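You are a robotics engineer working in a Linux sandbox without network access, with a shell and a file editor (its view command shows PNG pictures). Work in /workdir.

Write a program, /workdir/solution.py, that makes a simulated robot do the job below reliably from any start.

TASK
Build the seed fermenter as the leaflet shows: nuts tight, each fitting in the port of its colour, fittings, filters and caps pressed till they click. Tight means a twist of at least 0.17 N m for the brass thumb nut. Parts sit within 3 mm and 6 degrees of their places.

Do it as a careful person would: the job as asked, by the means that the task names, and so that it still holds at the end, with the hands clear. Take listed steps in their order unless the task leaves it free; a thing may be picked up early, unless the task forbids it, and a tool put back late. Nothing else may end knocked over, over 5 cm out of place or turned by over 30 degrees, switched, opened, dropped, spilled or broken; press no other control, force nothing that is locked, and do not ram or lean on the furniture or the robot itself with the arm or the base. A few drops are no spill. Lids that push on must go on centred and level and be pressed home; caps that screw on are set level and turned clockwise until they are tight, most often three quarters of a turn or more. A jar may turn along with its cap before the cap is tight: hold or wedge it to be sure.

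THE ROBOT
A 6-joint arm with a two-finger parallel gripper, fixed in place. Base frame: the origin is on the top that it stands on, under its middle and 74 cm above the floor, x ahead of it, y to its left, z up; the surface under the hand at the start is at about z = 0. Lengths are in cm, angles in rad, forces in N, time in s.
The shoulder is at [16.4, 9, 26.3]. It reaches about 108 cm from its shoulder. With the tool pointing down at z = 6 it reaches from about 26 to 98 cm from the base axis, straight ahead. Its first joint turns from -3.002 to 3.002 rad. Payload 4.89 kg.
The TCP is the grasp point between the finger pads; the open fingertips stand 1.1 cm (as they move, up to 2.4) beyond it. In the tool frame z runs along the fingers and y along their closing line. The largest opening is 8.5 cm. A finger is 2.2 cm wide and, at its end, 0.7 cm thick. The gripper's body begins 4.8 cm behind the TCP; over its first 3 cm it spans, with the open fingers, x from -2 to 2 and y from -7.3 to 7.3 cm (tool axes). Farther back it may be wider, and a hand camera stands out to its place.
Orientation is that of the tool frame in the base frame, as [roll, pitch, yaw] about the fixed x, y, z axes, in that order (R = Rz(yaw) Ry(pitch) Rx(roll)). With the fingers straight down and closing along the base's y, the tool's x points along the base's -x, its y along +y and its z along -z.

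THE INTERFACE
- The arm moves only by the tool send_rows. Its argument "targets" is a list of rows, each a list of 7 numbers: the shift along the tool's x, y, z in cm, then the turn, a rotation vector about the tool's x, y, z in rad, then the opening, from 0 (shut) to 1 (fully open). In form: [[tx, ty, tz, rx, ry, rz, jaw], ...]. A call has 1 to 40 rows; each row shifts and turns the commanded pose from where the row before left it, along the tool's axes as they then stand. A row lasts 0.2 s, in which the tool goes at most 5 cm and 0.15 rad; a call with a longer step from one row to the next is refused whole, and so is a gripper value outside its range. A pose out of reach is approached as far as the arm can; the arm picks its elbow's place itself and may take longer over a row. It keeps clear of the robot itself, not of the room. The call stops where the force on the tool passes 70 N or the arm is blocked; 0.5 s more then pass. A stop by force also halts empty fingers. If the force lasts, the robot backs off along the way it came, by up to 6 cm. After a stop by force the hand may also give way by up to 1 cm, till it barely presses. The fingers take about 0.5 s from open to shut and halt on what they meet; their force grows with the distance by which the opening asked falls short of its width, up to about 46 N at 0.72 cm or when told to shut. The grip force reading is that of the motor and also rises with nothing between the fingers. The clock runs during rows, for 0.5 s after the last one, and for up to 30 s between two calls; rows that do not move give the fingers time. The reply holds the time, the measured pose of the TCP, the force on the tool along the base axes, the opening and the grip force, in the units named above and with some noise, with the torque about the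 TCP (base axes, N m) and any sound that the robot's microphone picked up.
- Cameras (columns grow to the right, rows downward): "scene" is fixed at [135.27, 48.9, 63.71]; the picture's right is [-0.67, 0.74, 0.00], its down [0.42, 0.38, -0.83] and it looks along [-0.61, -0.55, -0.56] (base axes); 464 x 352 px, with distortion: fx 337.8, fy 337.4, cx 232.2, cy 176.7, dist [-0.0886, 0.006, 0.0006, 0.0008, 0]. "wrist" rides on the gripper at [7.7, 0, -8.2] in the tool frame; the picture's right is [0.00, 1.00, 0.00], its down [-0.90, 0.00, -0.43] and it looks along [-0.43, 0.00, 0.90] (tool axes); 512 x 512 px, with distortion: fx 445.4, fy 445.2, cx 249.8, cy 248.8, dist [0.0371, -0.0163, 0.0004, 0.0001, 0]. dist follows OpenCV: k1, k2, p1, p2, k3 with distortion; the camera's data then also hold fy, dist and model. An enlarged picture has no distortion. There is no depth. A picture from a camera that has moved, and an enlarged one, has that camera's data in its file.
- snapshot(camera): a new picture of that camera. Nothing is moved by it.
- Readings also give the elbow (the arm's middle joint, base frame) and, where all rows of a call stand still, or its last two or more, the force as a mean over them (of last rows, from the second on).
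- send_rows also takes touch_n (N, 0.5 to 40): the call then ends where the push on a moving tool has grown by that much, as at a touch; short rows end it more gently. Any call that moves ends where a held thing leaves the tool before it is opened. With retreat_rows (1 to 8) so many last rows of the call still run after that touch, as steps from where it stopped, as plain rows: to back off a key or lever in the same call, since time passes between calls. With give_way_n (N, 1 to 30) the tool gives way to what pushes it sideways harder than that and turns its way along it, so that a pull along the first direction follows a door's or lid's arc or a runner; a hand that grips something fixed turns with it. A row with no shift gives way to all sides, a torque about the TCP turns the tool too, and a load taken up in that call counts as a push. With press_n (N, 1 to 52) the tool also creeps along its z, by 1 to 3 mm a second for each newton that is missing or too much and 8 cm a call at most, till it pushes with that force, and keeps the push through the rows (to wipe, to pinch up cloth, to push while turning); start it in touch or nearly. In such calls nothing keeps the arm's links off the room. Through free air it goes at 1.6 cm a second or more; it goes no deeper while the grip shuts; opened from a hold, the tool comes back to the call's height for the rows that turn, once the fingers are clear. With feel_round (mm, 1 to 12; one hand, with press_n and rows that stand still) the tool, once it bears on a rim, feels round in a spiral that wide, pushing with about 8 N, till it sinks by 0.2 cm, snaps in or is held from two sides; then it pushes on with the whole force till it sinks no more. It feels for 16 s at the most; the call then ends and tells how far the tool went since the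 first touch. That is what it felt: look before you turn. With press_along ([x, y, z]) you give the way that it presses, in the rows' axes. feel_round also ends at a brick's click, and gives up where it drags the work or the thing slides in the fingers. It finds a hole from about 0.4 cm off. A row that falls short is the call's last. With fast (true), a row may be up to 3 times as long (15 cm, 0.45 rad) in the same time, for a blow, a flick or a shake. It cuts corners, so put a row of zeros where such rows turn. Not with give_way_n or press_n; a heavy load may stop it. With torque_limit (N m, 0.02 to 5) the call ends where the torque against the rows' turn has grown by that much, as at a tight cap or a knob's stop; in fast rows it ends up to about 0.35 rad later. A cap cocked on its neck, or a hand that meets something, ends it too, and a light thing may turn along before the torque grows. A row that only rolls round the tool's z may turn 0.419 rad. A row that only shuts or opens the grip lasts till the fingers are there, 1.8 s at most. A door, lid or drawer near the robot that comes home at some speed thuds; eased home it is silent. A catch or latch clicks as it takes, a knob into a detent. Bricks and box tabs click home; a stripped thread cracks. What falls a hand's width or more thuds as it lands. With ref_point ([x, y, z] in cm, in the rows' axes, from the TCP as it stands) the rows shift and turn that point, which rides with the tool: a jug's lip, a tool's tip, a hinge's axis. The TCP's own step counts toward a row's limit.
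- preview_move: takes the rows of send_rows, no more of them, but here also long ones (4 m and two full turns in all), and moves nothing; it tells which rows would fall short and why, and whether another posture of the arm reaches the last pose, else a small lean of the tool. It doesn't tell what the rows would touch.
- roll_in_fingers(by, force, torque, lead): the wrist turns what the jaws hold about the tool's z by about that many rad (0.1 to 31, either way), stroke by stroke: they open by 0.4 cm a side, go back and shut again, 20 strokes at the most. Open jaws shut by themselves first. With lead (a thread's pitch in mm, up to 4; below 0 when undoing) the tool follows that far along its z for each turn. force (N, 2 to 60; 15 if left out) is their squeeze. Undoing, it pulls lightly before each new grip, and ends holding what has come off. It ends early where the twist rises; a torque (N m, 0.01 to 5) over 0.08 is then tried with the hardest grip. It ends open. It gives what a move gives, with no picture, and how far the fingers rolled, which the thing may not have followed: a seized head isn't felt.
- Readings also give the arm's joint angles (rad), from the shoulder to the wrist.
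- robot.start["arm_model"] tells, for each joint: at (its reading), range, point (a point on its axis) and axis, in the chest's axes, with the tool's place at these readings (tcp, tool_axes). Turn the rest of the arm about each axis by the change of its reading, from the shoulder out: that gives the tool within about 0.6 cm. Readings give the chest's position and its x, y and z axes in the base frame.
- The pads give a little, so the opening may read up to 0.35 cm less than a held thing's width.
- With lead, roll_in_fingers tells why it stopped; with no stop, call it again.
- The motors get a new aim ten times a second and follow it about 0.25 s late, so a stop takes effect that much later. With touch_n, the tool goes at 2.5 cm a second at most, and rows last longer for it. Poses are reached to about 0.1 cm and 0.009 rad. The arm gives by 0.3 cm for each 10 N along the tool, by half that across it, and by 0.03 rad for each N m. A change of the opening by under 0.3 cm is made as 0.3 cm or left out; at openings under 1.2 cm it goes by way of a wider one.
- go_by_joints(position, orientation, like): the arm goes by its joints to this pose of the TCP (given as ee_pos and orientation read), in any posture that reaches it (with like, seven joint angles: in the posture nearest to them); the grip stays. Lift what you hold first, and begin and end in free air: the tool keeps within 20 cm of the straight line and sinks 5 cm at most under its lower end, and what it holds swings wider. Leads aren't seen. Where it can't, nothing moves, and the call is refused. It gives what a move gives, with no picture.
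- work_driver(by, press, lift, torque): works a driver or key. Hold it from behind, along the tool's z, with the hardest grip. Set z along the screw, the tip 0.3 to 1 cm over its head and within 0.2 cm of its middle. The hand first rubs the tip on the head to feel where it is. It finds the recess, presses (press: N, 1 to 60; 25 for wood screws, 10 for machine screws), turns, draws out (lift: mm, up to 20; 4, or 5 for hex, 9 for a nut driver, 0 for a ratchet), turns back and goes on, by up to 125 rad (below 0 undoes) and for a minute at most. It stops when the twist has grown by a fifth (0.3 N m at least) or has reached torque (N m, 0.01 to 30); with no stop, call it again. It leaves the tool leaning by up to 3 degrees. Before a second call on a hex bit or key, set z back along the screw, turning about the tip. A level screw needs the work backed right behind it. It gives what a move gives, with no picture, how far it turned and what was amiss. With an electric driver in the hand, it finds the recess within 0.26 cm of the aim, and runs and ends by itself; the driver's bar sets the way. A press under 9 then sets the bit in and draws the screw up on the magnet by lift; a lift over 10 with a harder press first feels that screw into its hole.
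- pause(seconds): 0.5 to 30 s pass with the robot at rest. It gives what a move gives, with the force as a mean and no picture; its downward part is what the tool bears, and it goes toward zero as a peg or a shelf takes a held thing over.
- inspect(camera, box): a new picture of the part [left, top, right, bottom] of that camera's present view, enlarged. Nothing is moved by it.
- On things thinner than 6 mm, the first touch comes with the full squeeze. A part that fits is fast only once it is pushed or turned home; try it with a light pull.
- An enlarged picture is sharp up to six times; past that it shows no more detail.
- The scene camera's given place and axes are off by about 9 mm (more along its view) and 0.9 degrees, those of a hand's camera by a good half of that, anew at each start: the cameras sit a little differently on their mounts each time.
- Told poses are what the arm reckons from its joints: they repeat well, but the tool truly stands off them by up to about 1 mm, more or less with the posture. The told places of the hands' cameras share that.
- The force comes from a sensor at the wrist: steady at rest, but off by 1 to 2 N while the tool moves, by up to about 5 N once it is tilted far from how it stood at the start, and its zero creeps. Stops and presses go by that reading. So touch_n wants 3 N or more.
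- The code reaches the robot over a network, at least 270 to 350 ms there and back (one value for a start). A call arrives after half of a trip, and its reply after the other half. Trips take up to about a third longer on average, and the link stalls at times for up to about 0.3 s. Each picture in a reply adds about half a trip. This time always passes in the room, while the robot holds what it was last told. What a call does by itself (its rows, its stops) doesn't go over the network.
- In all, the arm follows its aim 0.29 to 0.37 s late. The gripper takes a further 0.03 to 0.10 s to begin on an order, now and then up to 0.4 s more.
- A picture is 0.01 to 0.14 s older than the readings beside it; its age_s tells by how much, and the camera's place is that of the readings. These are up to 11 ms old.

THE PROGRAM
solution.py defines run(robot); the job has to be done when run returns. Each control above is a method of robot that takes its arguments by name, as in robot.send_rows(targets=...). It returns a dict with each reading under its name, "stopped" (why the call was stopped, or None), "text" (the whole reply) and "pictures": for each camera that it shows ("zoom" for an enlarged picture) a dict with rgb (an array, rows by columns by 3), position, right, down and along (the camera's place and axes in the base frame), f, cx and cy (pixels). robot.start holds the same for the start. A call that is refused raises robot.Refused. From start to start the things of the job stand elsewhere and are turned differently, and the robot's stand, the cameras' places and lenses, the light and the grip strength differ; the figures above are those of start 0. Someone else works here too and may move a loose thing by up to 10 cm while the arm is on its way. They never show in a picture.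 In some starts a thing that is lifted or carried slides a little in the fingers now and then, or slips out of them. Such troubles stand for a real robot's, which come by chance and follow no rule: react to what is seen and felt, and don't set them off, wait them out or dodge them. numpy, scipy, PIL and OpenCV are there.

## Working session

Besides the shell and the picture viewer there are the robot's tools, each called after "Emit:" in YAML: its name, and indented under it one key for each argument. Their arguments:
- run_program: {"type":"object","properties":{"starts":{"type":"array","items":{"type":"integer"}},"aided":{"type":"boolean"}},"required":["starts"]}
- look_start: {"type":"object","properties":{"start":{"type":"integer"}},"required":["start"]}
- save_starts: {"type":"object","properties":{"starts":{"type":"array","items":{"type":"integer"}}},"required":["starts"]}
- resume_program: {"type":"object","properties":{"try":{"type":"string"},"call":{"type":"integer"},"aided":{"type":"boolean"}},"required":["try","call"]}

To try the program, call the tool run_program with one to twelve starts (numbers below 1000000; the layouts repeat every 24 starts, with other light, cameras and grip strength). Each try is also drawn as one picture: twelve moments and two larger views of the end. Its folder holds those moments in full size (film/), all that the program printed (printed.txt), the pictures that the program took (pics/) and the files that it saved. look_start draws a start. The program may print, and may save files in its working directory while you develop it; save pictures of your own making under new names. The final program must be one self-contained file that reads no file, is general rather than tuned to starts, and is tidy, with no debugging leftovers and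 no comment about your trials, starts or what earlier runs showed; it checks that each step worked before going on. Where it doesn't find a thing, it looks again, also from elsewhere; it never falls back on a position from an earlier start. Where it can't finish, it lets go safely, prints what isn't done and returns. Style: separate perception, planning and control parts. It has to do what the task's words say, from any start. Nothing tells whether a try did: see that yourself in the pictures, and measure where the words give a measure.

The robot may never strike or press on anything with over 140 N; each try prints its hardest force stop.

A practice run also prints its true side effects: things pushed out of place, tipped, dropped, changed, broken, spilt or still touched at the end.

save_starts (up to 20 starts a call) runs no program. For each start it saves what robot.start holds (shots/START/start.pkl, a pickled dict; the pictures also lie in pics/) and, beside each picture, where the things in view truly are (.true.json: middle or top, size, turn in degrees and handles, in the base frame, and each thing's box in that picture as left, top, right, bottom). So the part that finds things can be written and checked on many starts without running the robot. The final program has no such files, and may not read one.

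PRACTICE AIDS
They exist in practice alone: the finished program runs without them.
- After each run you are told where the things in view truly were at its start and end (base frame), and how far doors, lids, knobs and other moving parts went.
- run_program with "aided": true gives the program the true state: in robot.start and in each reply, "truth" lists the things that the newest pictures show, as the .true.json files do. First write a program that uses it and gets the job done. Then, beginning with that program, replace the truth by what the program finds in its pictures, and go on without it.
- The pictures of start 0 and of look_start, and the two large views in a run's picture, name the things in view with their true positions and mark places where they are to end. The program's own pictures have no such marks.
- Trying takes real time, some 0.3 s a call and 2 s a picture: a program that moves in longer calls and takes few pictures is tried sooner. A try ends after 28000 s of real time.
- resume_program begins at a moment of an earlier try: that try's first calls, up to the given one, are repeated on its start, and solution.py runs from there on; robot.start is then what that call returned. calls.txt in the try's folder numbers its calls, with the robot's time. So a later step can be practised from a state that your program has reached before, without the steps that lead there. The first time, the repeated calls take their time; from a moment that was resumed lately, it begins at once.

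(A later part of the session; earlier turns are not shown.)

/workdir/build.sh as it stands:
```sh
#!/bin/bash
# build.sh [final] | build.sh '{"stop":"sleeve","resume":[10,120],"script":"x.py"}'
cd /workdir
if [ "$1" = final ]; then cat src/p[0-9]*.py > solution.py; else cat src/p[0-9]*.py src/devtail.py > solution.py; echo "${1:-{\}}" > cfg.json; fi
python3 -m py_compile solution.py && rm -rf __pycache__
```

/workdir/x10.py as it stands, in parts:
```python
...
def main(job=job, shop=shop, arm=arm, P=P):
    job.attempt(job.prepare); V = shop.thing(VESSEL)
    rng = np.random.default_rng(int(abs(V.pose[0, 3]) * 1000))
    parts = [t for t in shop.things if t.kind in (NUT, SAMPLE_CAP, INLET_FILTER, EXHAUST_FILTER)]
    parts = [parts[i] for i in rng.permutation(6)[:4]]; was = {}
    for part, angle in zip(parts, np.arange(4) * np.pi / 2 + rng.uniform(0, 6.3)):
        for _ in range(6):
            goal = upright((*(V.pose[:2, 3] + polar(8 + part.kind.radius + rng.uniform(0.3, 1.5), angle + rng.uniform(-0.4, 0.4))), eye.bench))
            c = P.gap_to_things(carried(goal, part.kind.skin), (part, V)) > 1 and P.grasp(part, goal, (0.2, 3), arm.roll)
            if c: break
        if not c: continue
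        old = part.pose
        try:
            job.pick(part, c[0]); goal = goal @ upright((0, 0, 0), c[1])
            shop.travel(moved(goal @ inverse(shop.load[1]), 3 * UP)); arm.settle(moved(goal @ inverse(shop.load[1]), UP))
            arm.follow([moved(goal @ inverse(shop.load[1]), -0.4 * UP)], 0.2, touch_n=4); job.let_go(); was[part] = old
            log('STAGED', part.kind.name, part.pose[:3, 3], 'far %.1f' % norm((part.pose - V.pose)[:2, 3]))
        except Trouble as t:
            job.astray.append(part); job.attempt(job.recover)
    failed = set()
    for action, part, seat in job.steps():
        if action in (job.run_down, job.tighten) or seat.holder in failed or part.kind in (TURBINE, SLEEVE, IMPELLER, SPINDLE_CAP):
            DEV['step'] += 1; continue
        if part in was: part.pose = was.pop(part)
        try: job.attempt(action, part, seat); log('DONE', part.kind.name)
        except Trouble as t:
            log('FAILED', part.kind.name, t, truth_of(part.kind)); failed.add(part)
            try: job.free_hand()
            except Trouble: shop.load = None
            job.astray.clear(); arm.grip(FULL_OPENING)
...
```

```bash
cd /workdir && sed -i 's/^    job.attempt(job.prepare); V = shop.thing(VESSEL)/    DEV.setdefault("step", -1); job.attempt(job.prepare); V = shop.thing(VESSEL)/' x10.py && head -5 x10.py && cat src/p5_job.py
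```

```text
# sets small parts right beside the vessel (the program is not told), then builds without running the nuts down
shop, arm, eye, P = job.shop, job.arm, job.eye, job.planner
def main(job=job, shop=shop, arm=arm, P=P):
    DEV.setdefault("step", -1); job.attempt(job.prepare); V = shop.thing(VESSEL)
    rng = np.random.default_rng(int(abs(V.pose[0, 3]) * 1000))
# ------------------------------------------------------------------------------------------------
# Finding and following the things
# ------------------------------------------------------------------------------------------------

# Views that cover the bench: the place looked at, and the yaw and slant of the look.
STATIONS = [((73, -1), 0.0, 0.3), ((99, 0), 0.0, 0.3), ((52, -1), 0.0, 0.25), ((48, -20), -1.57, 0.2),
            ((45, 8), -1.57, 0.1), ((80, 10), -1.57, 0.1), ((104, 8), 0.0, 0.4), ((104, -10), 0.0, 0.4),
            ((72, -12), -1.57, 0.3), ((32, 0), 3.14, 0.2), ((60, 6), 1.57, 0.2)]
# Views of the two large parts from all sides: the part, and the distance, yaw and slant of the look.
CALIBRATION_VIEWS = [(PLATE, 24, 2.7, 0.1), (PLATE, 34, 1.5, 0.3), (PLATE, 24, 0.0, 0.5), (PLATE, 36, 0.0, 0.1),
                     (PLATE, 24, -1.5, 0.4), (PLATE, 32, -2.7, 0.1),
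                     (VESSEL, 32, -2.1, 0.44), (VESSEL, 36, 0.0, 0.44), (VESSEL, 32, 2.1, 0.44)]


class Workshop:
    """Keeps track of where the things are, and takes the hand to them."""

    def __init__(self, robot):
        self.arm = Arm(robot)
        self.eye = Eye(robot.start['pictures']['wrist'], self.arm)
        self.things = [Thing(kind) for kind in (*ALL_PARTS, RACK)]
        self.planner = Planner(Linkage(robot.start), self.things)
        self.load = None

    @property
    def base(self):
        """The part by which the fermenter is best seen."""
        return self.thing(PLATE if self.thing(PLATE).mounted else VESSEL)

    def thing(self, kind):
        return next(thing for thing in self.things if thing.kind is kind)

    def near(self, thing, reach=12):
        """The other things that may hide this one."""
        return [other for other in self.things if other is not thing and other.pose is not None
                and norm((other.pose - thing.pose)[:2, 3]) < reach + other.kind.radius]

    def travel(self, goal):
        """Goes to the pose by a clear way; if the arm does not get there, it comes back."""
        arm, way = self.arm, [self.arm.pose]
        for _ in range(3):
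            path = self.planner.route(arm.pose, goal, arm.opening, self.load)
            stopped = arm.follow(path)
            self.check_grip()
            if stopped:
                raise Trouble(f'the arm was stopped on its way: {stopped}')
            if norm((arm.pose - goal)[:3, 3]) < 0.5 and norm(turn_between(arm.pose, goal)) < 0.03:
                return
            way += path[:np.argmin([norm(pose - arm.pose) for pose in path])]
            if norm(arm.push) > 10:
                break
        arm.follow(way[::-1])
        raise Trouble('the arm does not get there')

    def face(self, point, distance, yaw, slant, unhidden=False):
        self.travel(self.planner.viewpoint(point, distance, yaw, slant, self.arm.opening, self.load, unhidden))

    def look_at(self, thing, margin=0.8):
        kind = thing.kind
        size = kind.reach if thing.leans else np.hypot(kind.radius, (kind.top - max(kind.bottom, 0)) / 3)
        return self.eye.look(thing.middle, size + margin)

    def identify(self, kind, position):
        """Looks closely at the place. Returns a thing of this kind as it best fits there, and how well it does."""
        thing = Thing(kind, upright(position))
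        view, others = self.look_at(thing, 1.0 + 0.25 * kind.radius), self.near(thing)
        span, slack = 0.6 + 0.25 * kind.radius, max(0.12 * kind.radius, 0.3)
        spread = (3, 3, slack, 0.003, 0.003, 0.3 * bool(kind.period))
        places = self.eye.along_sight(view, position, DEPTH_DOUBT * (kind in (VESSEL, PLATE)))
        fits = [self.eye.fit(kind.shape, upright(place, yaw), [view], spread, (span, span, 0, 0, 0, 0.2), others)
                for place, yaw in product(places, (0, 0.35, 0.7) if kind is PLATE else (0,))]
        pose, quality = max(fits, key=lambda fit: fit[1])
        if kind.period:
            pose = self.eye.orient(kind, pose, view, others)
            pose, quality = self.eye.fit(kind.shape, pose, [view], spread, (0.3, 0.3, slack, 0, 0, 0.05), others,
                                         widths=slack * np.array([0.2, 0.13, 0.08, 0.05]))
        thing.pose = self.eye.stood_up(pose, view, position[2])
        return thing, quality * min(self.eye.colour_share(view, pose, kind.patch, kind.colour, others) / 0.45, 1)

    def is_explained(self, view, point):
        """Whether the top of a thing that is already known lies on the line of sight through the point."""
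        eye = self.eye.camera(view)[:3, 3]
        for thing in self.things:
            if thing.pose is not None and thing.kind is not RACK:
                face = apply(thing.pose, thing.kind.patch[2] * UP)
                if (norm(eye + (point - eye) * (face - eye)[2] / (point - eye)[2] - face)
                        < 0.85 * thing.kind.radius + 0.3):
                    return True
        return False

    def rack_slots(self):
        """The places where a fitting may hang: in line with the two probes, whose colours are unmistakable."""
        rack, first, second = (self.thing(kind).pose for kind in (RACK, ACIDITY_PROBE, OXYGEN_PROBE))
        if rack is not None:
            return [apply(rack, (step * RACK_PITCH, 0, RACK_TOP)) for step in range(-3, 4)]
        if first is None or second is None:
            return []
        along = unit((second - first)[:3, 3])
        return [first[:3, 3] + step * RACK_PITCH * along
                for step in sorted(range(-5, 7), key=lambda step: abs(step - 2))]

    def note_rack(self):
        """Notes where the rack stands, from the fittings that hang in it."""
        hanging = np.array([thing.pose[:2, 3] for thing in self.things if thing.kind.rest])
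        along = np.linalg.svd(hanging - hanging.mean(0))[2][0]
        self.thing(RACK).pose = upright((*hanging.mean(0), self.eye.bench), np.arctan2(along[1], along[0]))
        for thing in self.things:
            thing.slot = thing.pose if thing.kind.rest else None

    def stations(self, wanted):
        """Places to look at, with the yaw and slant of the view: the bench all over, and the rack once it turns up."""
        seen = 0
        for (x, y), yaw, slant in STATIONS:
            yield (x, y, 0.0), yaw, slant
            hanging = [thing.pose[:3, 3] for thing in wanted if thing.kind.rest and thing.pose is not None]
            if len(hanging) > seen and any(thing.kind.rest and thing.pose is None for thing in wanted):
                seen = len(hanging)
                yield np.mean(hanging, 0), -1.57, 0.2

    def survey(self, wanted):
        """Finds the wanted things, which stand upright; if one is missing, all are sought anew from other sides."""
        feet = {thing: thing.pose[2, 3] if thing.mounted else self.eye.bench + thing.kind.rest for thing in wanted}
        for swing in (0.0, 1.2, -1.2):
            self.sweep(feet, swing)
            if all(thing.pose is not None for thing in wanted):
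                return
        raise Lost('not found: ' + ', '.join(thing.kind.name for thing in wanted if thing.pose is None))

    def sweep(self, feet, swing):
        """Looks over the bench, from one place after another, for things that stand at these heights."""
        guesses = {thing: [] for thing in feet}
        for thing in feet:
            thing.pose = None
        for point, yaw, slant in self.stations(feet):
            self.face(np.array(point), 46 - 0.6 * point[2], yaw + swing, slant)
            view = self.eye.look()
            self.eye.note_bench(view)
            for thing, foot in feet.items():
                if thing.pose is None:
                    guesses[thing] += self.search_view(view, thing, foot)
            if all(thing.pose is not None for thing in feet):
                return
        for thing in feet:
            if thing.pose is None and guesses[thing]:
                thing.pose = max(guesses[thing], key=lambda guess: guess[0])[1]

    def search_view(self, view, thing, foot):
        """Gives the thing its pose if the view surely shows it. Returns the less sure finds as (quality, pose)."""
        kind, eye, guesses = thing.kind, self.eye, []
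        places = [place for place in self.rack_slots()
                  if kind.rest and eye.colour_share(view, upright(place), kind.patch, kind.colour) > 0.15]
        if not kind.rest or kind in (ACIDITY_PROBE, OXYGEN_PROBE) or self.thing(RACK).pose is not None:
            places += eye.spot(view, kind, foot)
        places = [place for place in places if eye.sees(view, place, kind.radius)
                  and not self.is_explained(view, place + kind.patch[2] * UP)]
        for place in places[:3]:
            found, quality = self.identify(kind, place)
            if kind is SLEEVE and quality > GOOD_FIT and self.identify(TURBINE, place)[1] > 0.45:
                continue  # the turbine's hub looks just like the sleeve
            if quality > GOOD_FIT and not self.is_explained(view, apply(found.pose, kind.patch[2] * UP)):
                guesses.append((quality, found.pose))
                if quality > SURE_FIT or kind is VESSEL:
                    thing.pose = found.pose
                    break
        return guesses

    def landings(self, view, ray, kind):
        """Where the heart of a part seen along this ray may be: at the first thing on it, or as low as it fits."""
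        eye, above = self.eye.camera(view)[:3, 3], min(kind.radius, 1.2)
        balls = beads(eye, eye + ray * (self.eye.bench + above - eye[2]) / min(ray[2], -0.1), above, 150)
        gaps = np.min([thing.gaps(balls) for thing in self.things if thing.pose is not None and thing.kind.radius > 3]
                      + [np.ones(len(balls))], 0)
        first, last = balls[np.argmax(np.r_[gaps[:-1] < 0, True]), :3], balls[gaps > -0.8 * above][-1, :3]
        return [first] + [last] * int(norm(last - first) > 2)

    def settled(self, kind, pose):
        """The pose, set straight if it is that of a part standing on the bench or hanging in the rack."""
        foot = self.eye.bench + kind.rest
        if Thing(kind, pose).leans or abs(pose[2, 3] - foot) > 0.5:
            return pose
        return upright((*pose[:2, 3], foot), yaw_of(pose))

    def has_hue(self, kind, pose, views):
        """Whether the part has a colour that tells it from steel and shadows, and two views show it at this pose."""
        patch, others = (kind.wall, kind.wall + 0.35 * kind.width, kind.heart[2]), self.near(Thing(kind, pose))
        return kind.colour in HUES and sum(self.eye.colour_share(view, pose, patch, kind.colour, others) > 0.5
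                                           for view in views) > 1

    def examine(self, kind, pose, view):
        """Looks from two more sides at what the view shows in this pose. Returns its true pose if it is the part."""
        eye, shape, others = self.eye, kind.whole or kind.shape, self.near(Thing(kind, pose))
        views, poses = [view], [pose]
        along = np.arctan2(pose[1, 2], pose[0, 2])

        def refit(pose, widths):
            lean = 0.1 if Thing(kind, pose).leans else 0.01
            return eye.fit(shape, pose, views, (1, 1, 1, lean, lean, 0.1), None, others, widths=widths)

        def worth(pose):
            return eye.evidence(shape, pose, views, others) * (1 if Thing(kind, pose).leans else 1.1)

        for yaw in (along + 0.3, along + np.pi - 0.3) if abs(pose[2, 2]) < 0.7 else (2.1, -2.1):
            heart = apply(poses[0], kind.heart)
            self.face(heart, 22 + kind.reach, yaw, 0.7, unhidden=True)
            views.insert(0, eye.look(heart, kind.reach + 1.5))
            poses = [eye.fit(shape, pose, views, (1, 1, 2, 0.03, 0.03, 0.1), (0, 0, 2.5 / len(views), 0, 0, 0), others,
                             eye.sight_axes(views[1], heart), heart, (0.15, 0.1, 0.06, 0.04))[0] for pose in poses[:4]]
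            poses += eye.attitudes(kind, apply(max(poses, key=worth), kind.heart), views[0], others)[:4]
            poses.sort(key=lambda pose: -eye.evidence(shape, pose, views[:1], others))
        pose = max((refit(pose, (0.2, 0.1, 0.06, 0.04))[0] for pose in poses), key=worth)
        if kind is PLATE:
            pose = eye.orient(kind, pose, view, others)
        pose, quality = refit(pose, (0.06, 0.04, 0.03))
        pose = self.settled(kind, pose)
        is_sure = quality > max(kind.least_fit, GOOD_FIT if self.has_hue(kind, pose, views) else FAIR_FIT)
        return pose if is_sure and self.planner.can_rest(Thing(kind, pose), eye.bench) else None

    def hunt(self, thing):
        """Looks over the bench, from the thing's last place outward, for a loose thing that may lie any way up."""
        eye, kind, tried = self.eye, thing.kind, []
        if thing.pose is not None:
            thing.pose, thing.last_seen = None, thing.middle[:2]
        known = [other for other in self.things if other.pose is not None]
        stations = sorted([(thing.last_seen, 0.0, 0.2)] + STATIONS,
                          key=lambda station: norm(station[0] - thing.last_seen))
        for place, yaw, slant in stations:
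            self.face(np.r_[place, 0], 46, yaw, slant)
            view, finds = eye.look(), []
            eye.note_bench(view)
            points = [point for ray in eye.strays(view, kind, known) for point in self.landings(view, ray, kind)]
            points = [point for point in points
                      if self.planner.is_on_bench(point) and eye.sees(view, point, kind.radius)
                      and sum(norm(point - other) < 1.5 for other in tried) < 3]
            for point in points[:4]:
                tried.append(point)
                close, others = eye.look(point, kind.reach + 1.5), self.near(Thing(kind, frame(point)))
                pose = eye.attitudes(kind, point, close, others)[0]
                finds.append((eye.evidence(kind.whole or kind.shape, pose, [close], others), pose, close))
            for worth, pose, close in sorted(finds, key=lambda find: -find[0]):
                if worth > 8 and thing.pose is None:
                    thing.pose = self.examine(kind, pose, close)
            if thing.pose is not None:
                return
        raise Lost(f'the {kind.name} is not found')

    def knocked(self, stray):
        """The loose things round a part that went astray that are no longer where they were."""
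        gone = []
        for thing in self.near(stray, 5 + stray.kind.reach):
            if not thing.mounted and not thing.hangs and thing.kind is not RACK:
                self.face(thing.middle, 26, 0.0, 0.2, unhidden=True)
                try:
                    self.remeasure(thing, [self.look_at(thing, 1.2)], 1.0)
                except Missing:
                    gone.append(thing)
        return gone

    def find_again(self, thing):
        """Looks for a thing that is not where it was; if it is mounted, all the fermenter has gone with it."""
        if not thing.mounted:
            return self.hunt(thing)
        poses, change = {rider: rider.pose for rider in self.things if rider.mounted}, np.eye(4)
        for rider in poses.keys() - {thing}:
            rider.pose = None
        try:
            self.survey([thing])
            change = levelled(thing.pose) @ inverse(levelled(poses[thing]))
        finally:
            for rider, pose in poses.items():
                rider.pose = change @ pose

    def calibrate(self):
        """Finds the two large parts, and from their sight and a touch how the camera sits on the hand.

        Returns the port of each fitting.
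        """
        plate, vessel = self.thing(PLATE), self.thing(VESSEL)
        self.travel(frame(MID_BENCH + 34 * UP, DOWNWARD))
        self.arm.match_readings()
        self.survey([vessel, plate])
        views = {PLATE: [], VESSEL: []}
        for kind, distance, yaw, slant in CALIBRATION_VIEWS:
            self.face(self.thing(kind).middle, distance, yaw, slant)
            views[kind].append(self.look_at(self.thing(kind), 1.5))
        (plate.pose,), _ = self.eye.calibrate([(plate, views[PLATE])], DEPTH_DOUBT)
        plate.pose = self.eye.key(PLATE, plate.pose, views[PLATE])
        vessel.pose = self.eye.key(VESSEL, moved(vessel.pose, plate.pose[2, 3] * UP), views[VESSEL])
        (plate.pose, vessel.pose), quality = self.eye.calibrate([(plate, views[PLATE]), (vessel, views[VESSEL])], 0.5)
        if quality < GOOD_FIT:
            raise Trouble('the camera could not be calibrated')
        ports = self.read_ports(views[PLATE])
        error = self.touch_top(vessel, SPINDLE_TOP)
        self.arm.shift(2 * UP)
        self.arm.grip(FULL_OPENING)
        if abs(error) > 0.45:
            raise Trouble('the spindle is not felt where it is seen')
        self.eye.mount[2, 3] -= error
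        plate.pose, vessel.pose = moved(plate.pose, error * UP), moved(vessel.pose, error * UP)
        self.eye.bench = (plate.pose[2, 3] + vessel.pose[2, 3]) / 2
        return ports

    def touch_top(self, thing, height):
        """Sets the shut fingers on the thing's top, at this height on its axis. Returns how much higher it is."""
        arm = self.arm
        arm.grip(0)
        pose = self.planner.stance(apply(thing.pose, (height + fingertip(0)) * UP), 0, [thing], arm.roll)
        self.travel(moved(pose, 1.5 * UP))
        arm.settle(moved(pose, 0.5 * UP))
        arm.follow([moved(pose, -0.6 * UP)], 0.1, touch_n=3)
        return (arm.pose - pose)[2, 3]

    def read_ports(self, views):
        """The port of each fitting, by the colours round the ports."""
        plate = self.thing(PLATE)
        shares = [[sum(self.eye.colour_share(view, plate.pose @ frame((x, y, 0)), (0.8, 1.17, PLATE_THICKNESS),
                                             kind.colour) for view in views)
                   for x, y in PORTS] for kind in PORT_FITTINGS]
        return {PORT_FITTINGS[row]: PORTS[column] for row, column in zip(*linear_sum_assignment(shares, maximize=True))}

    def remeasure(self, thing, views, span=0.0, height=0.1, lean=0.0):
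        """Fits a thing anew: to the newest view alone, which must show it, and then to all."""
        kind, others = thing.kind, self.near(thing)
        lean = 0.03 if thing.leans else lean
        spread = (2, 2, height, lean, lean, 0.2 * bool(kind.period or thing.leans))
        pose, quality = self.eye.fit(thing.shape, thing.pose, views[-1:], spread,
                                     (span, span, 0, 0, 0, 0.1) if span else None, others)
        if quality < kind.least_fit:
            raise Missing(thing)
        if len(views) > 1:
            pose, _ = self.eye.fit(thing.shape, pose, views, spread, None, others)
        change = levelled(pose) @ inverse(levelled(thing.pose))
        for other in self.things:
            if thing.mounted and other.mounted:
                other.pose = change @ other.pose
        thing.pose = pose

    def gauge(self, thing, seat, view):
        """The pose on its seat, at any height, that best fits the part, and how well it does."""
        kind, others = thing.kind, self.near(thing)
        play = 0.05 + 0.01 * kind.radius ** 2
        spread = (play, play, 0.5, 0.02, 0.02, 0.2 * bool(kind.period))
        start = self.eye.orient(kind, seat.pose, view, others) if 0 < kind.period < 6 else seat.pose
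        fits = [self.eye.fit(kind.shape, start @ frame(height * UP), [view], spread, (0.1, 0.1, 0.15, 0, 0, 0.05),
                             others) for height in np.arange(-0.25, min(seat.entry, 1.3), 0.25)]
        return max(((pose, quality * (seat.height(pose) > -0.45)) for pose, quality in fits), key=lambda fit: fit[1])

    def sits_down(self, thing, seat, allowance):
        """Whether a part stands within the allowance of its seat; looks from other sides if in doubt."""
        def is_down():
            return seat.height(thing.pose) + thing.kind.radius * norm(lean_of(thing.pose)) < allowance

        expected, fits = seat.pose @ frame(min(allowance, 0.6) * UP), []
        for yaw in (None, 0.0, 2.1, -2.1):
            thing.pose = expected
            if yaw is not None:
                self.face(thing.middle, 22, yaw, 0.45)
            thing.pose, quality = self.gauge(thing, seat, self.look_at(thing, 1.0))
            if quality > SURE_FIT and is_down():
                return True
            fits.append((thing.pose, quality))
        thing.pose, quality = max(fits, key=lambda fit: fit[1])
        if quality < thing.kind.least_fit:
            thing.pose = expected
            raise Missing(thing)
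        return is_down()

    def is_on_seat(self, thing, seat):
        """Whether a thing that left the fingers close over its seat has landed on it."""
        let_go_at = thing.pose
        if let_go_at is None or norm((let_go_at - seat.pose)[:2, 3]) > 1.5:
            return False
        try:
            thing.mounted = self.sits_down(thing, seat, max(min(seat.entry, 1.5) - 0.2, 0.3))
        except Missing:
            thing.pose = let_go_at
        return thing.mounted

    def check_grip(self):
        """Raises Missing if the fingers have lost their load."""
        if self.load and self.arm.opening < self.load[0].kind.width - 0.6:
            (thing, held), self.load = self.load, None
            thing.pose = self.arm.pose @ held
            raise Missing(thing)

    def measure_load(self):
        """Fits the held thing, which may have slid or turned in the fingers. Tells whether the picture shows it."""
        self.check_grip()
        thing, held = self.load
        kind, thing.pose = thing.kind, self.arm.pose @ held
        view = self.eye.look(apply(thing.pose, (kind.bottom + kind.top) / 2 * UP),
                             np.hypot(kind.radius, (kind.top - kind.bottom) / 3) + 0.6)
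        pose, quality = self.eye.fit_held(kind, view, held)
        if quality > kind.least_fit:
            thing.pose, self.load = pose, (thing, inverse(view.tool) @ pose)
        return quality > kind.least_fit
```

```bash
cd /workdir && cat src/p6_build.py
```

```text
# ------------------------------------------------------------------------------------------------
# The job
# ------------------------------------------------------------------------------------------------

NUT_TORQUES = (0.35, 0.35, 0.35, 0.25)  # in N m, tried in turn; all are well over the 0.17 that counts as tight
SEATED = 0.3                            # how far over its seat a part may end
ATTEMPTS = 6                            # at each step


class Builder:
    """Puts the parts in their places, in the leaflet's order."""

    def __init__(self, robot):
        self.shop = Workshop(robot)
        self.arm, self.eye, self.planner = self.shop.arm, self.shop.eye, self.shop.planner
        self.rest_pose = self.arm.pose
        self.ports = self.taken_from = None
        self.astray = []

    def steps(self):
        """The leaflet, as (what is done, the part, its seat)."""
        thing = self.shop.thing
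        vessel, plate = thing(VESSEL), thing(PLATE)

        def on(holder, height, entry, x=0.0, y=0.0):
            return Seat(holder, frame((x, y, height)), entry)

        nuts = [(nut, on(vessel, NUT_SEAT, STUD_TOP - NUT_SEAT, *stud))
                for nut, stud in zip([other for other in self.shop.things if other.kind is NUT], STUDS)]
        return [
            *[(self.thread_on, thing(kind), on(vessel, COLLAR + height, SPINDLE_TOP - COLLAR - height))
              for kind, height in ((TURBINE, 0), (SLEEVE, 2.4), (IMPELLER, 4.4))],
            (self.click_in, thing(SPINDLE_CAP), on(vessel, COLLAR + 6.9, 0.7)),
            (self.lay_on, thing(SEAL), on(vessel, RIM - 0.6, 0.6)),
            (self.lay_on, plate, on(vessel, POST_TOP, STUD_TOP - POST_TOP)),
            *[(self.set_nut, *nut) for nut in nuts],
            *[(self.run_down, *nut) for nut in nuts],
            *[(self.tighten, *nut) for nut in (3 * nuts[::-1])[:-1]],
            *[(self.click_in, thing(kind), on(plate, PLATE_THICKNESS, -kind.bottom, *self.ports[kind]))
              for kind in PORT_FITTINGS],
            (self.click_in, thing(CONDENSER), on(plate, BOSS_TOP, 1.2)),
            *[(self.click_in, thing(kind), on(thing(holder), holder.top - 0.9, 0.9))
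              for kind, holder in ((SAMPLE_CAP, SAMPLE_PIPE), (INLET_FILTER, SPARGER), (EXHAUST_FILTER, CONDENSER))]]

    # Taking a part to its seat

    def choose_grasp(self, part, seat):
        """The tool's pose in the part's frame that suits both ends best. Turns the seat to match.

        A part that cannot be taken as it lies is first stood up, or drawn to where there is room and reach.
        """
        for _ in range(6):
            choice = self.planner.grasp(part, seat.pose, self.hand_heights(part, seat), self.arm.roll)
            if choice:
                seat.local = seat.local @ upright((0, 0, 0), choice[1])
                return choice[0]
            if part.hangs or not (self.stand_up(part) or self.drag(part) or self.rake(part)):
                raise Missing(part, 'cannot be reached')
            if not part.hangs:
                self.astray.append(part)
                self.recover()
        raise Trouble(f'the {part.kind.name} does not stay upright')

    @staticmethod
    def hand_heights(part, seat):
        """The heights over its seat that the hand takes a part through."""
        lowest = 0.0 if seat.entry < 3 or part.kind.rest else max(seat.entry - 3.8, 0)
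        return lowest, lowest + 1.5, seat.entry + HOVER

    def stand_up(self, part):
        """Turns a fallen part upright, or part of the way: a fitting into its slot, any other on a free place.

        Tells whether there was a way to do so.
        """
        choice = None if part.kind.wall else self.planner.upturn(part, self.eye.bench)
        if choice:
            self.pick(part, choice[0])
            self.set_down(choice[1])
        return bool(choice)

    def drag(self, part):
        """Draws a part over the bench with the shut fingers. Tells whether there was a way to do so."""
        arm, choice = self.arm, self.planner.drag(part)
        if choice:
            pose, shift = choice
            arm.grip(0)
            self.shop.travel(moved(pose, 2 * UP))
            arm.settle(moved(pose, 0.7 * UP))
            arm.follow([moved(pose, -0.6 * UP)], 0.15, touch_n=3)
            arm.follow([moved(arm.pose, -0.12 * UP), moved(arm.pose, shift - 0.12 * UP)], 0.4, touch_n=12)
            arm.shift(2 * UP, 1.0)
        return bool(choice)

    def rake(self, part):
        """Draws a part nearer with the longest fitting in the rack. Tells whether there was a way to do so."""
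        shop, arm = self.shop, self.arm
        rod = max((thing for thing in shop.things if thing.pose is not None and thing.hangs),
                  key=lambda thing: thing.kind.grip - thing.kind.bottom, default=None)
        choice = rod and self.planner.grasp(rod, rod.pose, [0], arm.roll)
        plan = choice and self.planner.rake(part, (rod, inverse(choice[0])))
        if not plan:
            return False
        self.pick(rod, choice[0])
        shop.travel(moved(plan[0], HOVER * UP))
        shop.measure_load()
        pose, shift = self.planner.rake(part, shop.load) or plan
        shop.travel(moved(pose, HOVER * UP))
        arm.settle(moved(pose, 2 * UP))
        arm.follow([pose], 0.2, touch_n=3)
        arm.shift(shift, 0.3, touch_n=5)
        arm.shift(2 * UP - 0.2 * shift, 0.5)
        return True

    def pick(self, part, grasp):
        """Measures a part from close by, grips it and lifts it clear."""
        shop, arm, kind = self.shop, self.arm, part.kind
        arm.grip(kind.width + 2 * PLAY)
        over = part.highest - pad_corners(part.pose @ grasp, kind.width)[:, 2].min() + 0.6
        shop.travel(moved(part.pose @ grasp, APPROACH * UP))
        views = [shop.look_at(part, 1.2)]
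        shop.remeasure(part, views, 1.0)
        arm.settle(moved(part.pose @ grasp, min(over, APPROACH - 1) * UP))
        if arm.follow([part.pose @ grasp], 0.4, touch_n=6):
            raise Missing(part)
        views.append(shop.look_at(part, 0.5))
        shop.remeasure(part, views, 0.3, 0.3)
        arm.grip(0)
        if abs(arm.opening - kind.width + 0.15) > 0.4:
            raise Missing(part)
        held, pose = inverse(views[-1].tool) @ part.pose, arm.pose
        held[1, 3] = inverse(grasp)[1, 3]
        shop.load, self.taken_from = (part, held), part.pose
        stopped = arm.shift(2.5 * UP, 0.5, touch_n=12)
        shop.check_grip()
        if stopped:
            arm.follow([pose], 0.5, touch_n=20)
            shop.load = None
            raise Missing(part, 'does not come up')
        if part.hangs:
            arm.shift((-1 - kind.bottom) * UP, 1.0)
        shop.measure_load()

    def set_down(self, pose):
        """Sets the load down in about this pose, in the rack or where it can lie."""
        shop, (part, held) = self.shop, self.shop.load
        pose = self.planner.resting_place(part, held, pose, self.eye.bench)
        if Thing(part.kind, pose).hangs:
            slot = Seat(Thing(RACK, pose), np.eye(4), -part.kind.bottom)
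            shop.travel(self.tool_over(slot, slot.entry + HOVER))
            self.line_up(slot)
            self.insert(slot, 0.3)
        else:
            shop.travel(moved(pose @ inverse(held), HOVER * UP))
            shop.measure_load()
            self.arm.settle(moved(pose @ inverse(shop.load[1]), UP))
        self.arm.follow([moved(pose @ inverse(shop.load[1]), -0.4 * UP)], 0.2, touch_n=4)
        self.let_go()
        part.pose = shop.settled(part.kind, part.pose)

    def tool_over(self, seat, height):
        """The tool's pose that holds the load this high over the seat."""
        return seat.pose @ frame(height * UP) @ inverse(self.shop.load[1])

    def load_height(self, seat):
        self.shop.check_grip()
        return seat.height(self.arm.pose @ self.shop.load[1])

    def line_up(self, seat):
        """Brings the load just over the seat, till a picture shows the two in line."""
        part = self.shop.load[0]
        for _ in range(3):
            self.arm.settle(self.tool_over(seat, seat.entry + 0.6))
            if not self.shop.measure_load():
                raise Trouble(f'the {part.kind.name} is not seen in the hand')
            error = inverse(seat.pose) @ part.pose
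            if norm(apply(error, part.kind.bottom * UP)[:2]) < 0.07 and norm(lean_of(error)) < 0.012:
                break

    def check_hold(self, seat, grasp):
        """Raises Trouble if the load has turned in the fingers so that the hand no longer has room at the seat."""
        part, held = self.shop.load
        if norm(turn_between(np.eye(4), grasp @ held)) > 0.1 and self.planner.room_over(
                self.tool_over(seat, 0), self.hand_heights(part, seat), part.kind.width + 0.8, (part,)) < 0:
            raise Trouble(f'the {part.kind.name} has turned in the fingers')

    def fetch(self, part, seat):
        """Picks the part up and lines it up over its seat. The plate would hide the vessel, which is seen first."""
        shop = self.shop
        if part.kind is PLATE:
            shop.face(shop.base.middle, 30, 0.0, 0.3)
            shop.remeasure(shop.base, [shop.look_at(shop.base)], 1.0)
        grasp = self.choose_grasp(part, seat)
        self.pick(part, grasp)
        self.check_hold(seat, grasp)
        shop.travel(self.tool_over(seat, seat.entry + HOVER))
        shop.measure_load()
        self.check_hold(seat, grasp)
        if part.kind is not PLATE:
            mouth = apply(seat.pose, (seat.entry + part.kind.bottom - 1) * UP)
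            is_bare = not any(thing.mounted and thing.kind.rest for thing in shop.things)
            lean = 0.02 * (shop.base.kind is PLATE and is_bare)
            shop.remeasure(shop.base, [self.eye.look(mouth, 3), self.eye.look()], 1.0, 0.1, lean)
        self.line_up(seat)

    def lower(self, seat, height, touch=6):
        """Lowers the load to this height over the seat, or till it touches. Returns the height that it got to."""
        now = self.load_height(seat)
        is_over = now > seat.entry + 0.3
        goal = self.tool_over(seat, height) if is_over else moved(self.arm.pose, (height - now) * seat.pose[:3, 2])
        self.arm.follow([goal], 0.2 if now - height < 3.2 else 0.4, touch_n=touch)
        return self.load_height(seat)

    def insert(self, seat, height, most=12):
        """Lowers the load to this height over the seat.

        Where it catches, the hand yields, then feels for the hole, and then pushes, with this force at most.
        """
        arm, caught_at, tries = self.arm, np.inf, 0
        arm.clicked = False
        for _ in range(7):
            now = self.load_height(seat)
            if now > height + 0.2 and not arm.clicked:
                now = self.lower(seat, height)
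            if now < height + 0.2 or arm.clicked:
                return
            caught_at, tries = now, 0 if now < caught_at - 0.3 else tries + 1
            if tries > 3:
                break
            if tries % 2:
                arm.feel_in()
            else:
                arm.press(most if tries else 12, min(now - height - 0.15, 0.3))
        arm.shift((seat.entry + 1 - self.load_height(seat)) * UP, 1.0)
        raise Trouble(f'the {self.shop.load[0].kind.name} does not go into its place')

    def let_go(self):
        part, held = self.shop.load
        self.shop.load, part.pose = None, self.arm.pose @ held
        self.arm.grip(part.kind.width + 0.8)
        self.arm.shift(APPROACH * UP, 1.5)

    def check_seated(self, part, seat, allowance=SEATED):
        part.mounted = False
        part.mounted = self.shop.sits_down(part, seat, allowance)
        if not part.mounted:
            raise Trouble(f'the {part.kind.name} does not sit down')

    # The kinds of step

    def thread_on(self, part, seat):
        """Takes a part down the spindle as far as the hand goes into the vessel, and lets it slide home."""
        if not part.mounted:
            self.fetch(part, seat)
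            self.insert(seat, seat.entry - 0.8)
            stack = [self.shop.thing(kind) for kind in (TURBINE, SLEEVE, IMPELLER)]
            heights = np.arange(self.load_height(seat) - 0.2, 0, -0.2)
            clear = [self.planner.room_over(self.tool_over(seat, height), [0], part.kind.width + 0.8, stack) > 0.3
                     for height in heights] + [False]
            if clear[0]:
                self.lower(seat, heights[np.argmin(clear) - 1], 8)
            self.let_go()
        self.check_seated(part, seat)

    def lay_on(self, part, seat):
        """Lowers a part till its seat bears it."""
        if not part.mounted:
            self.fetch(part, seat)
            if seat.entry > 1:
                self.insert(seat, seat.entry - 0.8)
                self.insert(seat, 0.5)
            self.lower(seat, -0.2, 5)
            self.let_go()
        self.check_seated(part, seat)

    def click_in(self, part, seat):
        """Presses a part home: in the grip as far as that holds, and then from above."""
        arm, snug = self.arm, np.clip(seat.entry - 0.65, 0.2, 0.5)
        if not part.mounted:
            self.fetch(part, seat)
            if seat.entry > 3:
                self.insert(seat, seat.entry - 0.8)
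            self.insert(seat, snug, 26)
            arm.press(26)
            self.let_go()
            self.check_seated(part, seat, SEATED if arm.clicked else SEATED + snug + 0.1)
        if not arm.clicked:
            self.press_from_above(part)
            self.check_seated(part, seat)
        if not arm.clicked:
            raise Trouble(f'the {part.kind.name} does not click')

    def press_from_above(self, part):
        self.shop.touch_top(part, part.kind.top)
        self.arm.press(52)
        self.arm.shift(2 * UP)
        self.arm.grip(part.kind.width + 0.8)

    def set_nut(self, nut, seat):
        if not nut.mounted:
            self.fetch(nut, seat)
            self.insert(seat, 0.6)
            self.let_go()
        self.check_seated(nut, seat, 0.8)

    def spin(self, nut, seat, strokes):
        """Turns the nut by so many long strokes with a light grip, or till it resists."""
        arm, shop = self.arm, self.shop
        if not nut.mounted:
            self.set_nut(nut, seat)
        arm.grip(NUT.width + 0.9)
        shop.travel(self.planner.stance(nut.middle + APPROACH * UP, arm.opening, [nut], -WRIST_SWING))
        shop.remeasure(shop.base, [self.eye.look()], 0.5, 0.1, 0.02)
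        arm.twist(-WRIST_SWING - arm.roll)
        place = apply(seat.pose, seat.height(nut.pose) * UP + holding(NUT, 0, 0, 0)[:3, 3])
        pose = frame(place, heading(yaw_of(arm.pose @ frame(axes=DOWNWARD))))
        arm.settle(moved(pose, 1.6 * UP))
        if arm.follow([pose], 0.4, touch_n=6):
            raise Trouble('the fingers do not get round a nut')
        for _ in range(strokes):
            arm.grip(NUT.width - 0.2)
            stopped = arm.twist(2 * WRIST_SWING, THREAD_PITCH, torque_limit=0.08)
            arm.grip(NUT.width + 0.9)
            if stopped and 'left the tool' not in stopped:
                return
            arm.twist(-WRIST_SWING - arm.roll)

    def run_down(self, nut, seat):
        """Brings a nut down to just over the plate, which one nut alone would tip."""
        for _ in range(2):
            self.spin(nut, seat, round((seat.height(nut.pose) - 0.12) / THREAD_PITCH))
            self.arm.shift(APPROACH * UP)
            self.check_seated(nut, seat, 0.8)
            if seat.height(nut.pose) < SEATED:
                break

    def tighten(self, nut, seat):
        """Tightens a nut. That draws the plate down and may ease the others, so they take turns several times."""
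        self.spin(nut, seat, 6)
        is_tight = any(self.arm.tighten(torque) for torque in NUT_TORQUES)
        self.arm.shift(APPROACH * UP)
        self.shop.remeasure(self.shop.base, [self.eye.look()], 0.5, 0.1, 0.02)
        self.check_seated(nut, seat, 0.8)
        if not is_tight or seat.height(nut.pose) > SEATED:
            raise Trouble('a nut does not get tight')

    # Going through the job

    def free_hand(self):
        """Lifts the hand clear, and puts what it holds back where it was taken from."""
        shop, arm = self.shop, self.arm
        shop.check_grip()
        if shop.load:
            arm.shift(max(3, 1.5 - shop.load[0].kind.bottom) * UP, 1.0)
            self.set_down(self.taken_from)
        else:
            arm.grip(min(max(arm.opening, 1.5) + 0.8, FULL_OPENING))
            arm.shift(APPROACH * UP, 1.5)

    def recover(self, part=None, seat=None):
        """Frees the hand, and looks again for whatever has gone astray: first on its seat, if it was let go there."""
        self.free_hand()
        while self.astray:
            self.arm.grip(FULL_OPENING)
            if self.astray[0] is not part:
                self.shop.find_again(self.astray[0])
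            elif not self.shop.is_on_seat(part, seat):
                self.shop.find_again(part)
                part.mounted = seat.holds(part.pose)
                self.astray += [thing for thing in self.shop.knocked(part) if thing not in self.astray]
            self.astray.pop(0)

    def attempt(self, action, *arguments):
        """Does a step; where it goes wrong, recovers and tries again."""
        for number in range(1, ATTEMPTS + 1):
            try:
                if number > 1:
                    self.recover(*arguments)
                return action(*arguments)
            except Trouble as trouble:
                if isinstance(trouble, Lost) or number == ATTEMPTS:
                    raise
                if isinstance(trouble, Missing) and trouble.thing not in self.astray:
                    self.astray.append(trouble.thing)

    def prepare(self):
        """Calibrates the camera, reads the colours of the ports and finds all the parts."""
        self.arm.grip(FULL_OPENING)
        if self.ports is None:
            self.ports = self.shop.calibrate()
            self.shop.thing(VESSEL).mounted = True
        self.shop.survey([thing for thing in self.shop.things if thing.pose is None and thing.kind is not RACK])
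        self.shop.note_rack()

    def build(self):
        """Goes through the leaflet, tells what is left undone, and takes the hand clear."""
        steps = None
        try:
            self.attempt(self.prepare)
            steps = self.steps()
            while steps:
                self.attempt(*steps[0])
                steps.pop(0)
            print('The fermenter is built.')
        except (Trouble, ArithmeticError, ValueError, cv2.error) as trouble:
            left = ', '.join(dict.fromkeys(part.kind.name for _, part, _ in steps)) if steps else 'all parts'
            print(f'Stopped, as {trouble}. Not done: {left}.')
        try:
            self.free_hand()
            self.shop.travel(moved(self.rest_pose, 5 * UP))
        except Trouble as trouble:
            print(f'The hand could not be taken clear: {trouble}.')


def run(robot):
    Builder(robot).build()
```

```bash
cd /workdir && ./build.sh '{"script":"x10.py"}'
```

```text
(no output)
```

Emit:
run_program:
  starts: [21,2,9,14]
  aided: true

```text
start 21: the program ran to its end; ended at 1220 s after 626 calls; force stops 0; side effects: none; picture: runs/051_start21/film.png
truly, at the start (base frame, cm): fermenter vessel middle [72.3, -3.1, 7.5], turned 171.0 degrees; steel turbine middle [72.4, 13.9, 1.2], turned 147.0 degrees; white spacer sleeve middle [82.4, 15.7, 1.0], turned -176.0 degrees; teal impeller middle [98.1, 11.7, 1.2], turned -154.0 degrees; red seal ring middle [110.5, -5.2, 0.6], turned -170.0 degrees; beige head plate middle [94.4, -1.4, 1.7], turned -174.0 degrees; purple spindle cap middle [107.2, 11.0, 0.7], turned -172.0 degrees; brass thumb nut middle [64.9, 9.5, 0.9], turned -141.0 degrees; brass thumb nut middle [64.3, 16.4, 0.9], turned -166.0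 degrees; brass thumb nut middle [54.0, 4.2, 0.9], turned -171.0 degrees; red acidity probe middle [31.9, -7.9, 7.1], turned -173.0 degrees; blue oxygen probe middle [49.4, -5.7, 7.1], turned -173.0 degrees; yellow temperature sensor middle [36.3, -7.3, 7.0], turned -173.0 degrees; green air sparger middle [27.5, -8.4, 7.5], turned -173.0 degrees; orange sample pipe middle [45.0, -6.3, 7.0], turned -173.0 degrees; black blanking bung middle [53.7, -5.2, 9.8], turned -173.0 degrees
truly, at the end (base frame, cm): fermenter vessel middle [72.3, -3.1, 7.5], turned 171.0 degrees; steel turbine middle [72.4, 13.9, 1.2], turned 147.0 degrees; white spacer sleeve middle [82.4, 15.7, 1.0], turned -176.0 degrees; teal impeller middle [98.1, 11.7, 1.2], turned -154.0 degrees; beige head plate middle [72.2, -4.2, 14.5], turned 171.0 degrees; purple spindle cap middle [107.2, 11.0, 0.7], turned -172.0 degrees; brass thumb nut middle [71.2, -9.6, 15.4], turned -58.0 degrees; brass thumb nut middle [66.8, 0.6, 15.4], turned 179.0 degrees; brass thumb nut middle [78.6, -1.3, 15.4], turned -169.0 degrees; red acidity probe middle [73.6, -6.4, 11.9], turned -137.0 degrees; blue oxygen probe middle [70.1, -5.9, 11.9], turned 153.0 degrees; yellow temperature sensor middle [75.8, -3.7, 11.8], turned -147.0 degrees; green air sparger middle [68.9, -2.6, 12.3], turned 178.0 degrees; orange sample pipe middle [74.6, -0.5, 11.8], turned -132.0 degrees; black blanking bung middle [71.1, 0.1, 14.6], turned -163.0 degrees; green inlet filter middle [68.9, -2.6, 19.6], turned 95.0 degrees

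start 2: the program ran to its end; ended at 1201 s after 624 calls; force stops 0; side effects: none; picture: runs/051_start2/film.png
truly, at the start (base frame, cm): fermenter vessel middle [71.3, -0.2, 7.5], turned 165.0 degrees; steel turbine middle [73.1, 13.9, 1.2], turned 143.0 degrees; white spacer sleeve middle [92.0, 2.3, 1.0], turned 171.0 degrees; teal impeller middle [97.0, 4.4, 1.2], turned -164.0 degrees; red seal ring middle [109.4, -2.3, 0.6], turned 147.0 degrees; beige head plate middle [91.7, -9.2, 1.7], turned 168.0 degrees; purple spindle cap middle [101.1, 15.5, 0.7], turned 155.0 degrees; brass thumb nut middle [56.9, 2.9, 0.9], turned -155.0 degrees; brass thumb nut middle [52.1, -0.5, 0.9], turned 172.0 degrees; red acidity probe middle [39.4, -23.8, 7.1], turned -160.0 degrees; blue oxygen probe middle [56.0, -17.7, 7.1], turned -160.0 degrees; yellow temperature sensor middle [43.6, -22.3, 7.0], turned -160.0 degrees; green air sparger middle [35.3, -25.3, 7.5], turned -160.0 degrees; orange sample pipe middle [51.8, -19.3, 7.0], turned -160.0 degrees; black blanking bung middle [60.1, -16.2, 9.8], turned -160.0 degrees; green inlet filter middle [62.0, 13.9, 1.5], turned -156.0 degrees
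truly, at the end (base frame, cm): fermenter vessel middle [71.3, -0.3, 7.5], turned 165.0 degrees; steel turbine middle [73.1, 13.9, 1.2], turned 143.0 degrees; white spacer sleeve middle [92.0, 2.3, 1.0], turned 171.0 degrees; teal impeller middle [97.0, 4.4, 1.2], turned -164.0 degrees; red seal ring middle [71.3, -0.3, 12.2], turned 138.0 degrees; beige head plate middle [71.1, -1.3, 14.5], turned 164.0 degrees; purple spindle cap middle [101.1, 15.5, 0.7], turned 155.0 degrees; brass thumb nut middle [77.8, 0.9, 15.4], turned -176.0 degrees; brass thumb nut middle [66.2, 4.0, 15.4], turned 166.0 degrees; brass thumb nut middle [69.6, -6.6, 15.4], turned -82.0 degrees; red acidity probe middle [72.2, -3.7, 11.9], turned -126.0 degrees; blue oxygen probe middle [68.8, -2.8, 11.9], turned -151.0 degrees; yellow temperature sensor middle [74.7, -1.2, 11.8], turned -135.0 degrees; green air sparger middle [68.0, 0.6, 12.3], turned -116.0 degrees; orange sample pipe middle [73.8, 2.1, 11.8], turned -136.0 degrees; black blanking bung middle [70.5, 3.1, 14.6], turned -140.0 degrees

start 9: the program ran to its end; ended at 1271 s after 643 calls; force stops 0; side effects: none; picture: runs/051_start9/film.png
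truly, at the start (base frame, cm): fermenter vessel middle [70.6, 0.0, 7.5], turned -173.0 degrees; steel turbine middle [77.3, 16.2, 1.2], turned 176.0 degrees; white spacer sleeve middle [84.0, 14.7, 1.0], turned -161.0 degrees; teal impeller middle [99.9, 12.2, 1.2], turned -155.0 degrees; red seal ring middle [109.9, -0.1, 0.6], turned -166.0 degrees; beige head plate middle [91.0, -5.3, 1.7], turned -167.0 degrees; purple spindle cap middle [106.3, 9.3, 0.7], turned -178.0 degrees; brass thumb nut middle [68.4, 14.4, 0.9], turned 150.0 degrees; brass thumb nut middle [51.2, 1.4, 0.9], turned -179.0 degrees; brass thumb nut middle [55.9, 1.3, 0.9], turned 153.0 degrees; red acidity probe middle [33.2, -8.7, 7.1], turned 161.0 degrees; blue oxygen probe middle [49.9, -14.3, 7.1], turned 161.0 degrees; yellow temperature sensor middle [37.4, -10.1, 7.0], turned 161.0 degrees; green air sparger middle [29.1, -7.3, 7.5], turned 161.0 degrees; orange sample pipe middle [45.7, -12.9, 7.0], turned 161.0 degrees; black blanking bung middle [54.1, -15.7, 9.8], turned 161.0 degrees
truly, at the end (base frame, cm): fermenter vessel middle [70.6, 0.0, 7.5], turned -173.0 degrees; steel turbine middle [77.3, 16.2, 1.2], turned 176.0 degrees; white spacer sleeve middle [84.0, 14.7, 1.0], turned -161.0 degrees; teal impeller middle [99.9, 12.2, 1.2], turned -155.0 degrees; beige head plate middle [70.8, -1.0, 14.5], turned -173.0 degrees; purple spindle cap middle [106.3, 9.3, 0.7], turned -178.0 degrees; brass thumb nut middle [71.4, -6.6, 15.4], turned -132.0 degrees; brass thumb nut middle [64.3, 2.1, 15.4], turned -36.0 degrees; brass thumb nut middle [76.2, 3.5, 15.4], turned -41.0 degrees; red acidity probe middle [72.8, -2.8, 11.9], turned 144.0 degrees; blue oxygen probe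 middle [69.3, -3.2, 11.9], turned 179.0 degrees; yellow temperature sensor middle [74.1, 0.5, 11.8], turned -166.0 degrees; green air sparger middle [67.2, -0.4, 12.3], turned -161.0 degrees; orange sample pipe middle [72.0, 3.3, 11.8], turned -171.0 degrees; black blanking bung middle [68.6, 2.8, 14.6], turned -176.0 degrees; green inlet filter middle [67.2, -0.4, 19.6], turned 158.0 degrees

start 14: the program ran to its end; ended at 1404 s after 706 calls; force stops 0; side effects: none; picture: runs/051_start14/film.png
truly, at the start (base frame, cm): fermenter vessel middle [69.5, -0.8, 7.5], turned -175.0 degrees; steel turbine middle [94.0, -0.3, 1.2], turned 156.0 degrees; white spacer sleeve middle [87.2, 2.1, 1.0], turned -147.0 degrees; teal impeller middle [99.6, 9.8, 1.2], turned -171.0 degrees; red seal ring middle [107.7, -2.2, 0.6], turned 170.0 degrees; beige head plate middle [90.2, -15.4, 1.7], turned -171.0 degrees; purple spindle cap middle [109.1, 13.1, 0.7], turned 166.0 degrees; brass thumb nut middle [67.5, 14.9, 0.9], turned 154.0 degrees; brass thumb nut middle [53.3, 5.0, 0.9], turned -161.0 degrees; brass thumb nut middle [52.8, 14.9, 0.9], turned -161.0 degrees; red acidity probe middle [31.8, -11.7, 7.1], turned -169.0 degrees; blue oxygen probe middle [49.0, -8.2, 7.1], turned -169.0 degrees; yellow temperature sensor middle [36.1, -10.9, 7.0], turned -169.0 degrees; green air sparger middle [27.5, -12.6, 7.5], turned -169.0 degrees; orange sample pipe middle [44.7, -9.1, 7.0], turned -169.0 degrees; black blanking bung middle [53.4, -7.4, 9.8], turned -169.0 degrees
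truly, at the end (base frame, cm): fermenter vessel middle [69.5, -0.8, 7.5], turned -176.0 degrees; steel turbine middle [94.0, -0.3, 1.2], turned 156.0 degrees; white spacer sleeve middle [87.2, 2.1, 1.0], turned -147.0 degrees; teal impeller middle [99.6, 9.8, 1.2], turned -171.0 degrees; beige head plate middle [69.7, -1.9, 14.5], turned -176.0 degrees; purple spindle cap middle [109.1, 13.1, 0.7], turned 166.0 degrees; brass thumb nut middle [75.3, 2.4, 15.4], turned 137.0 degrees; brass thumb nut middle [63.3, 1.5, 15.4], turned -162.0 degrees; brass thumb nut middle [70.0, -7.4, 15.4], turned 162.0 degrees; red acidity probe middle [71.6, -3.8, 11.9], turned -124.0 degrees; blue oxygen probe middle [68.1, -4.0, 11.9], turned -169.0 degrees; yellow temperature sensor middle [73.1, -0.6, 11.8], turned -134.0 degrees; green air sparger middle [66.1, -1.1, 12.3], turned -124.0 degrees; orange sample pipe middle [71.1, 2.3, 11.8], turned -150.0 degrees; black blanking bung middle [67.6, 2.0, 14.6], turned -99.0 degrees; green inlet filter middle [66.1, -1.1, 19.6], turned 144.0 degrees
```

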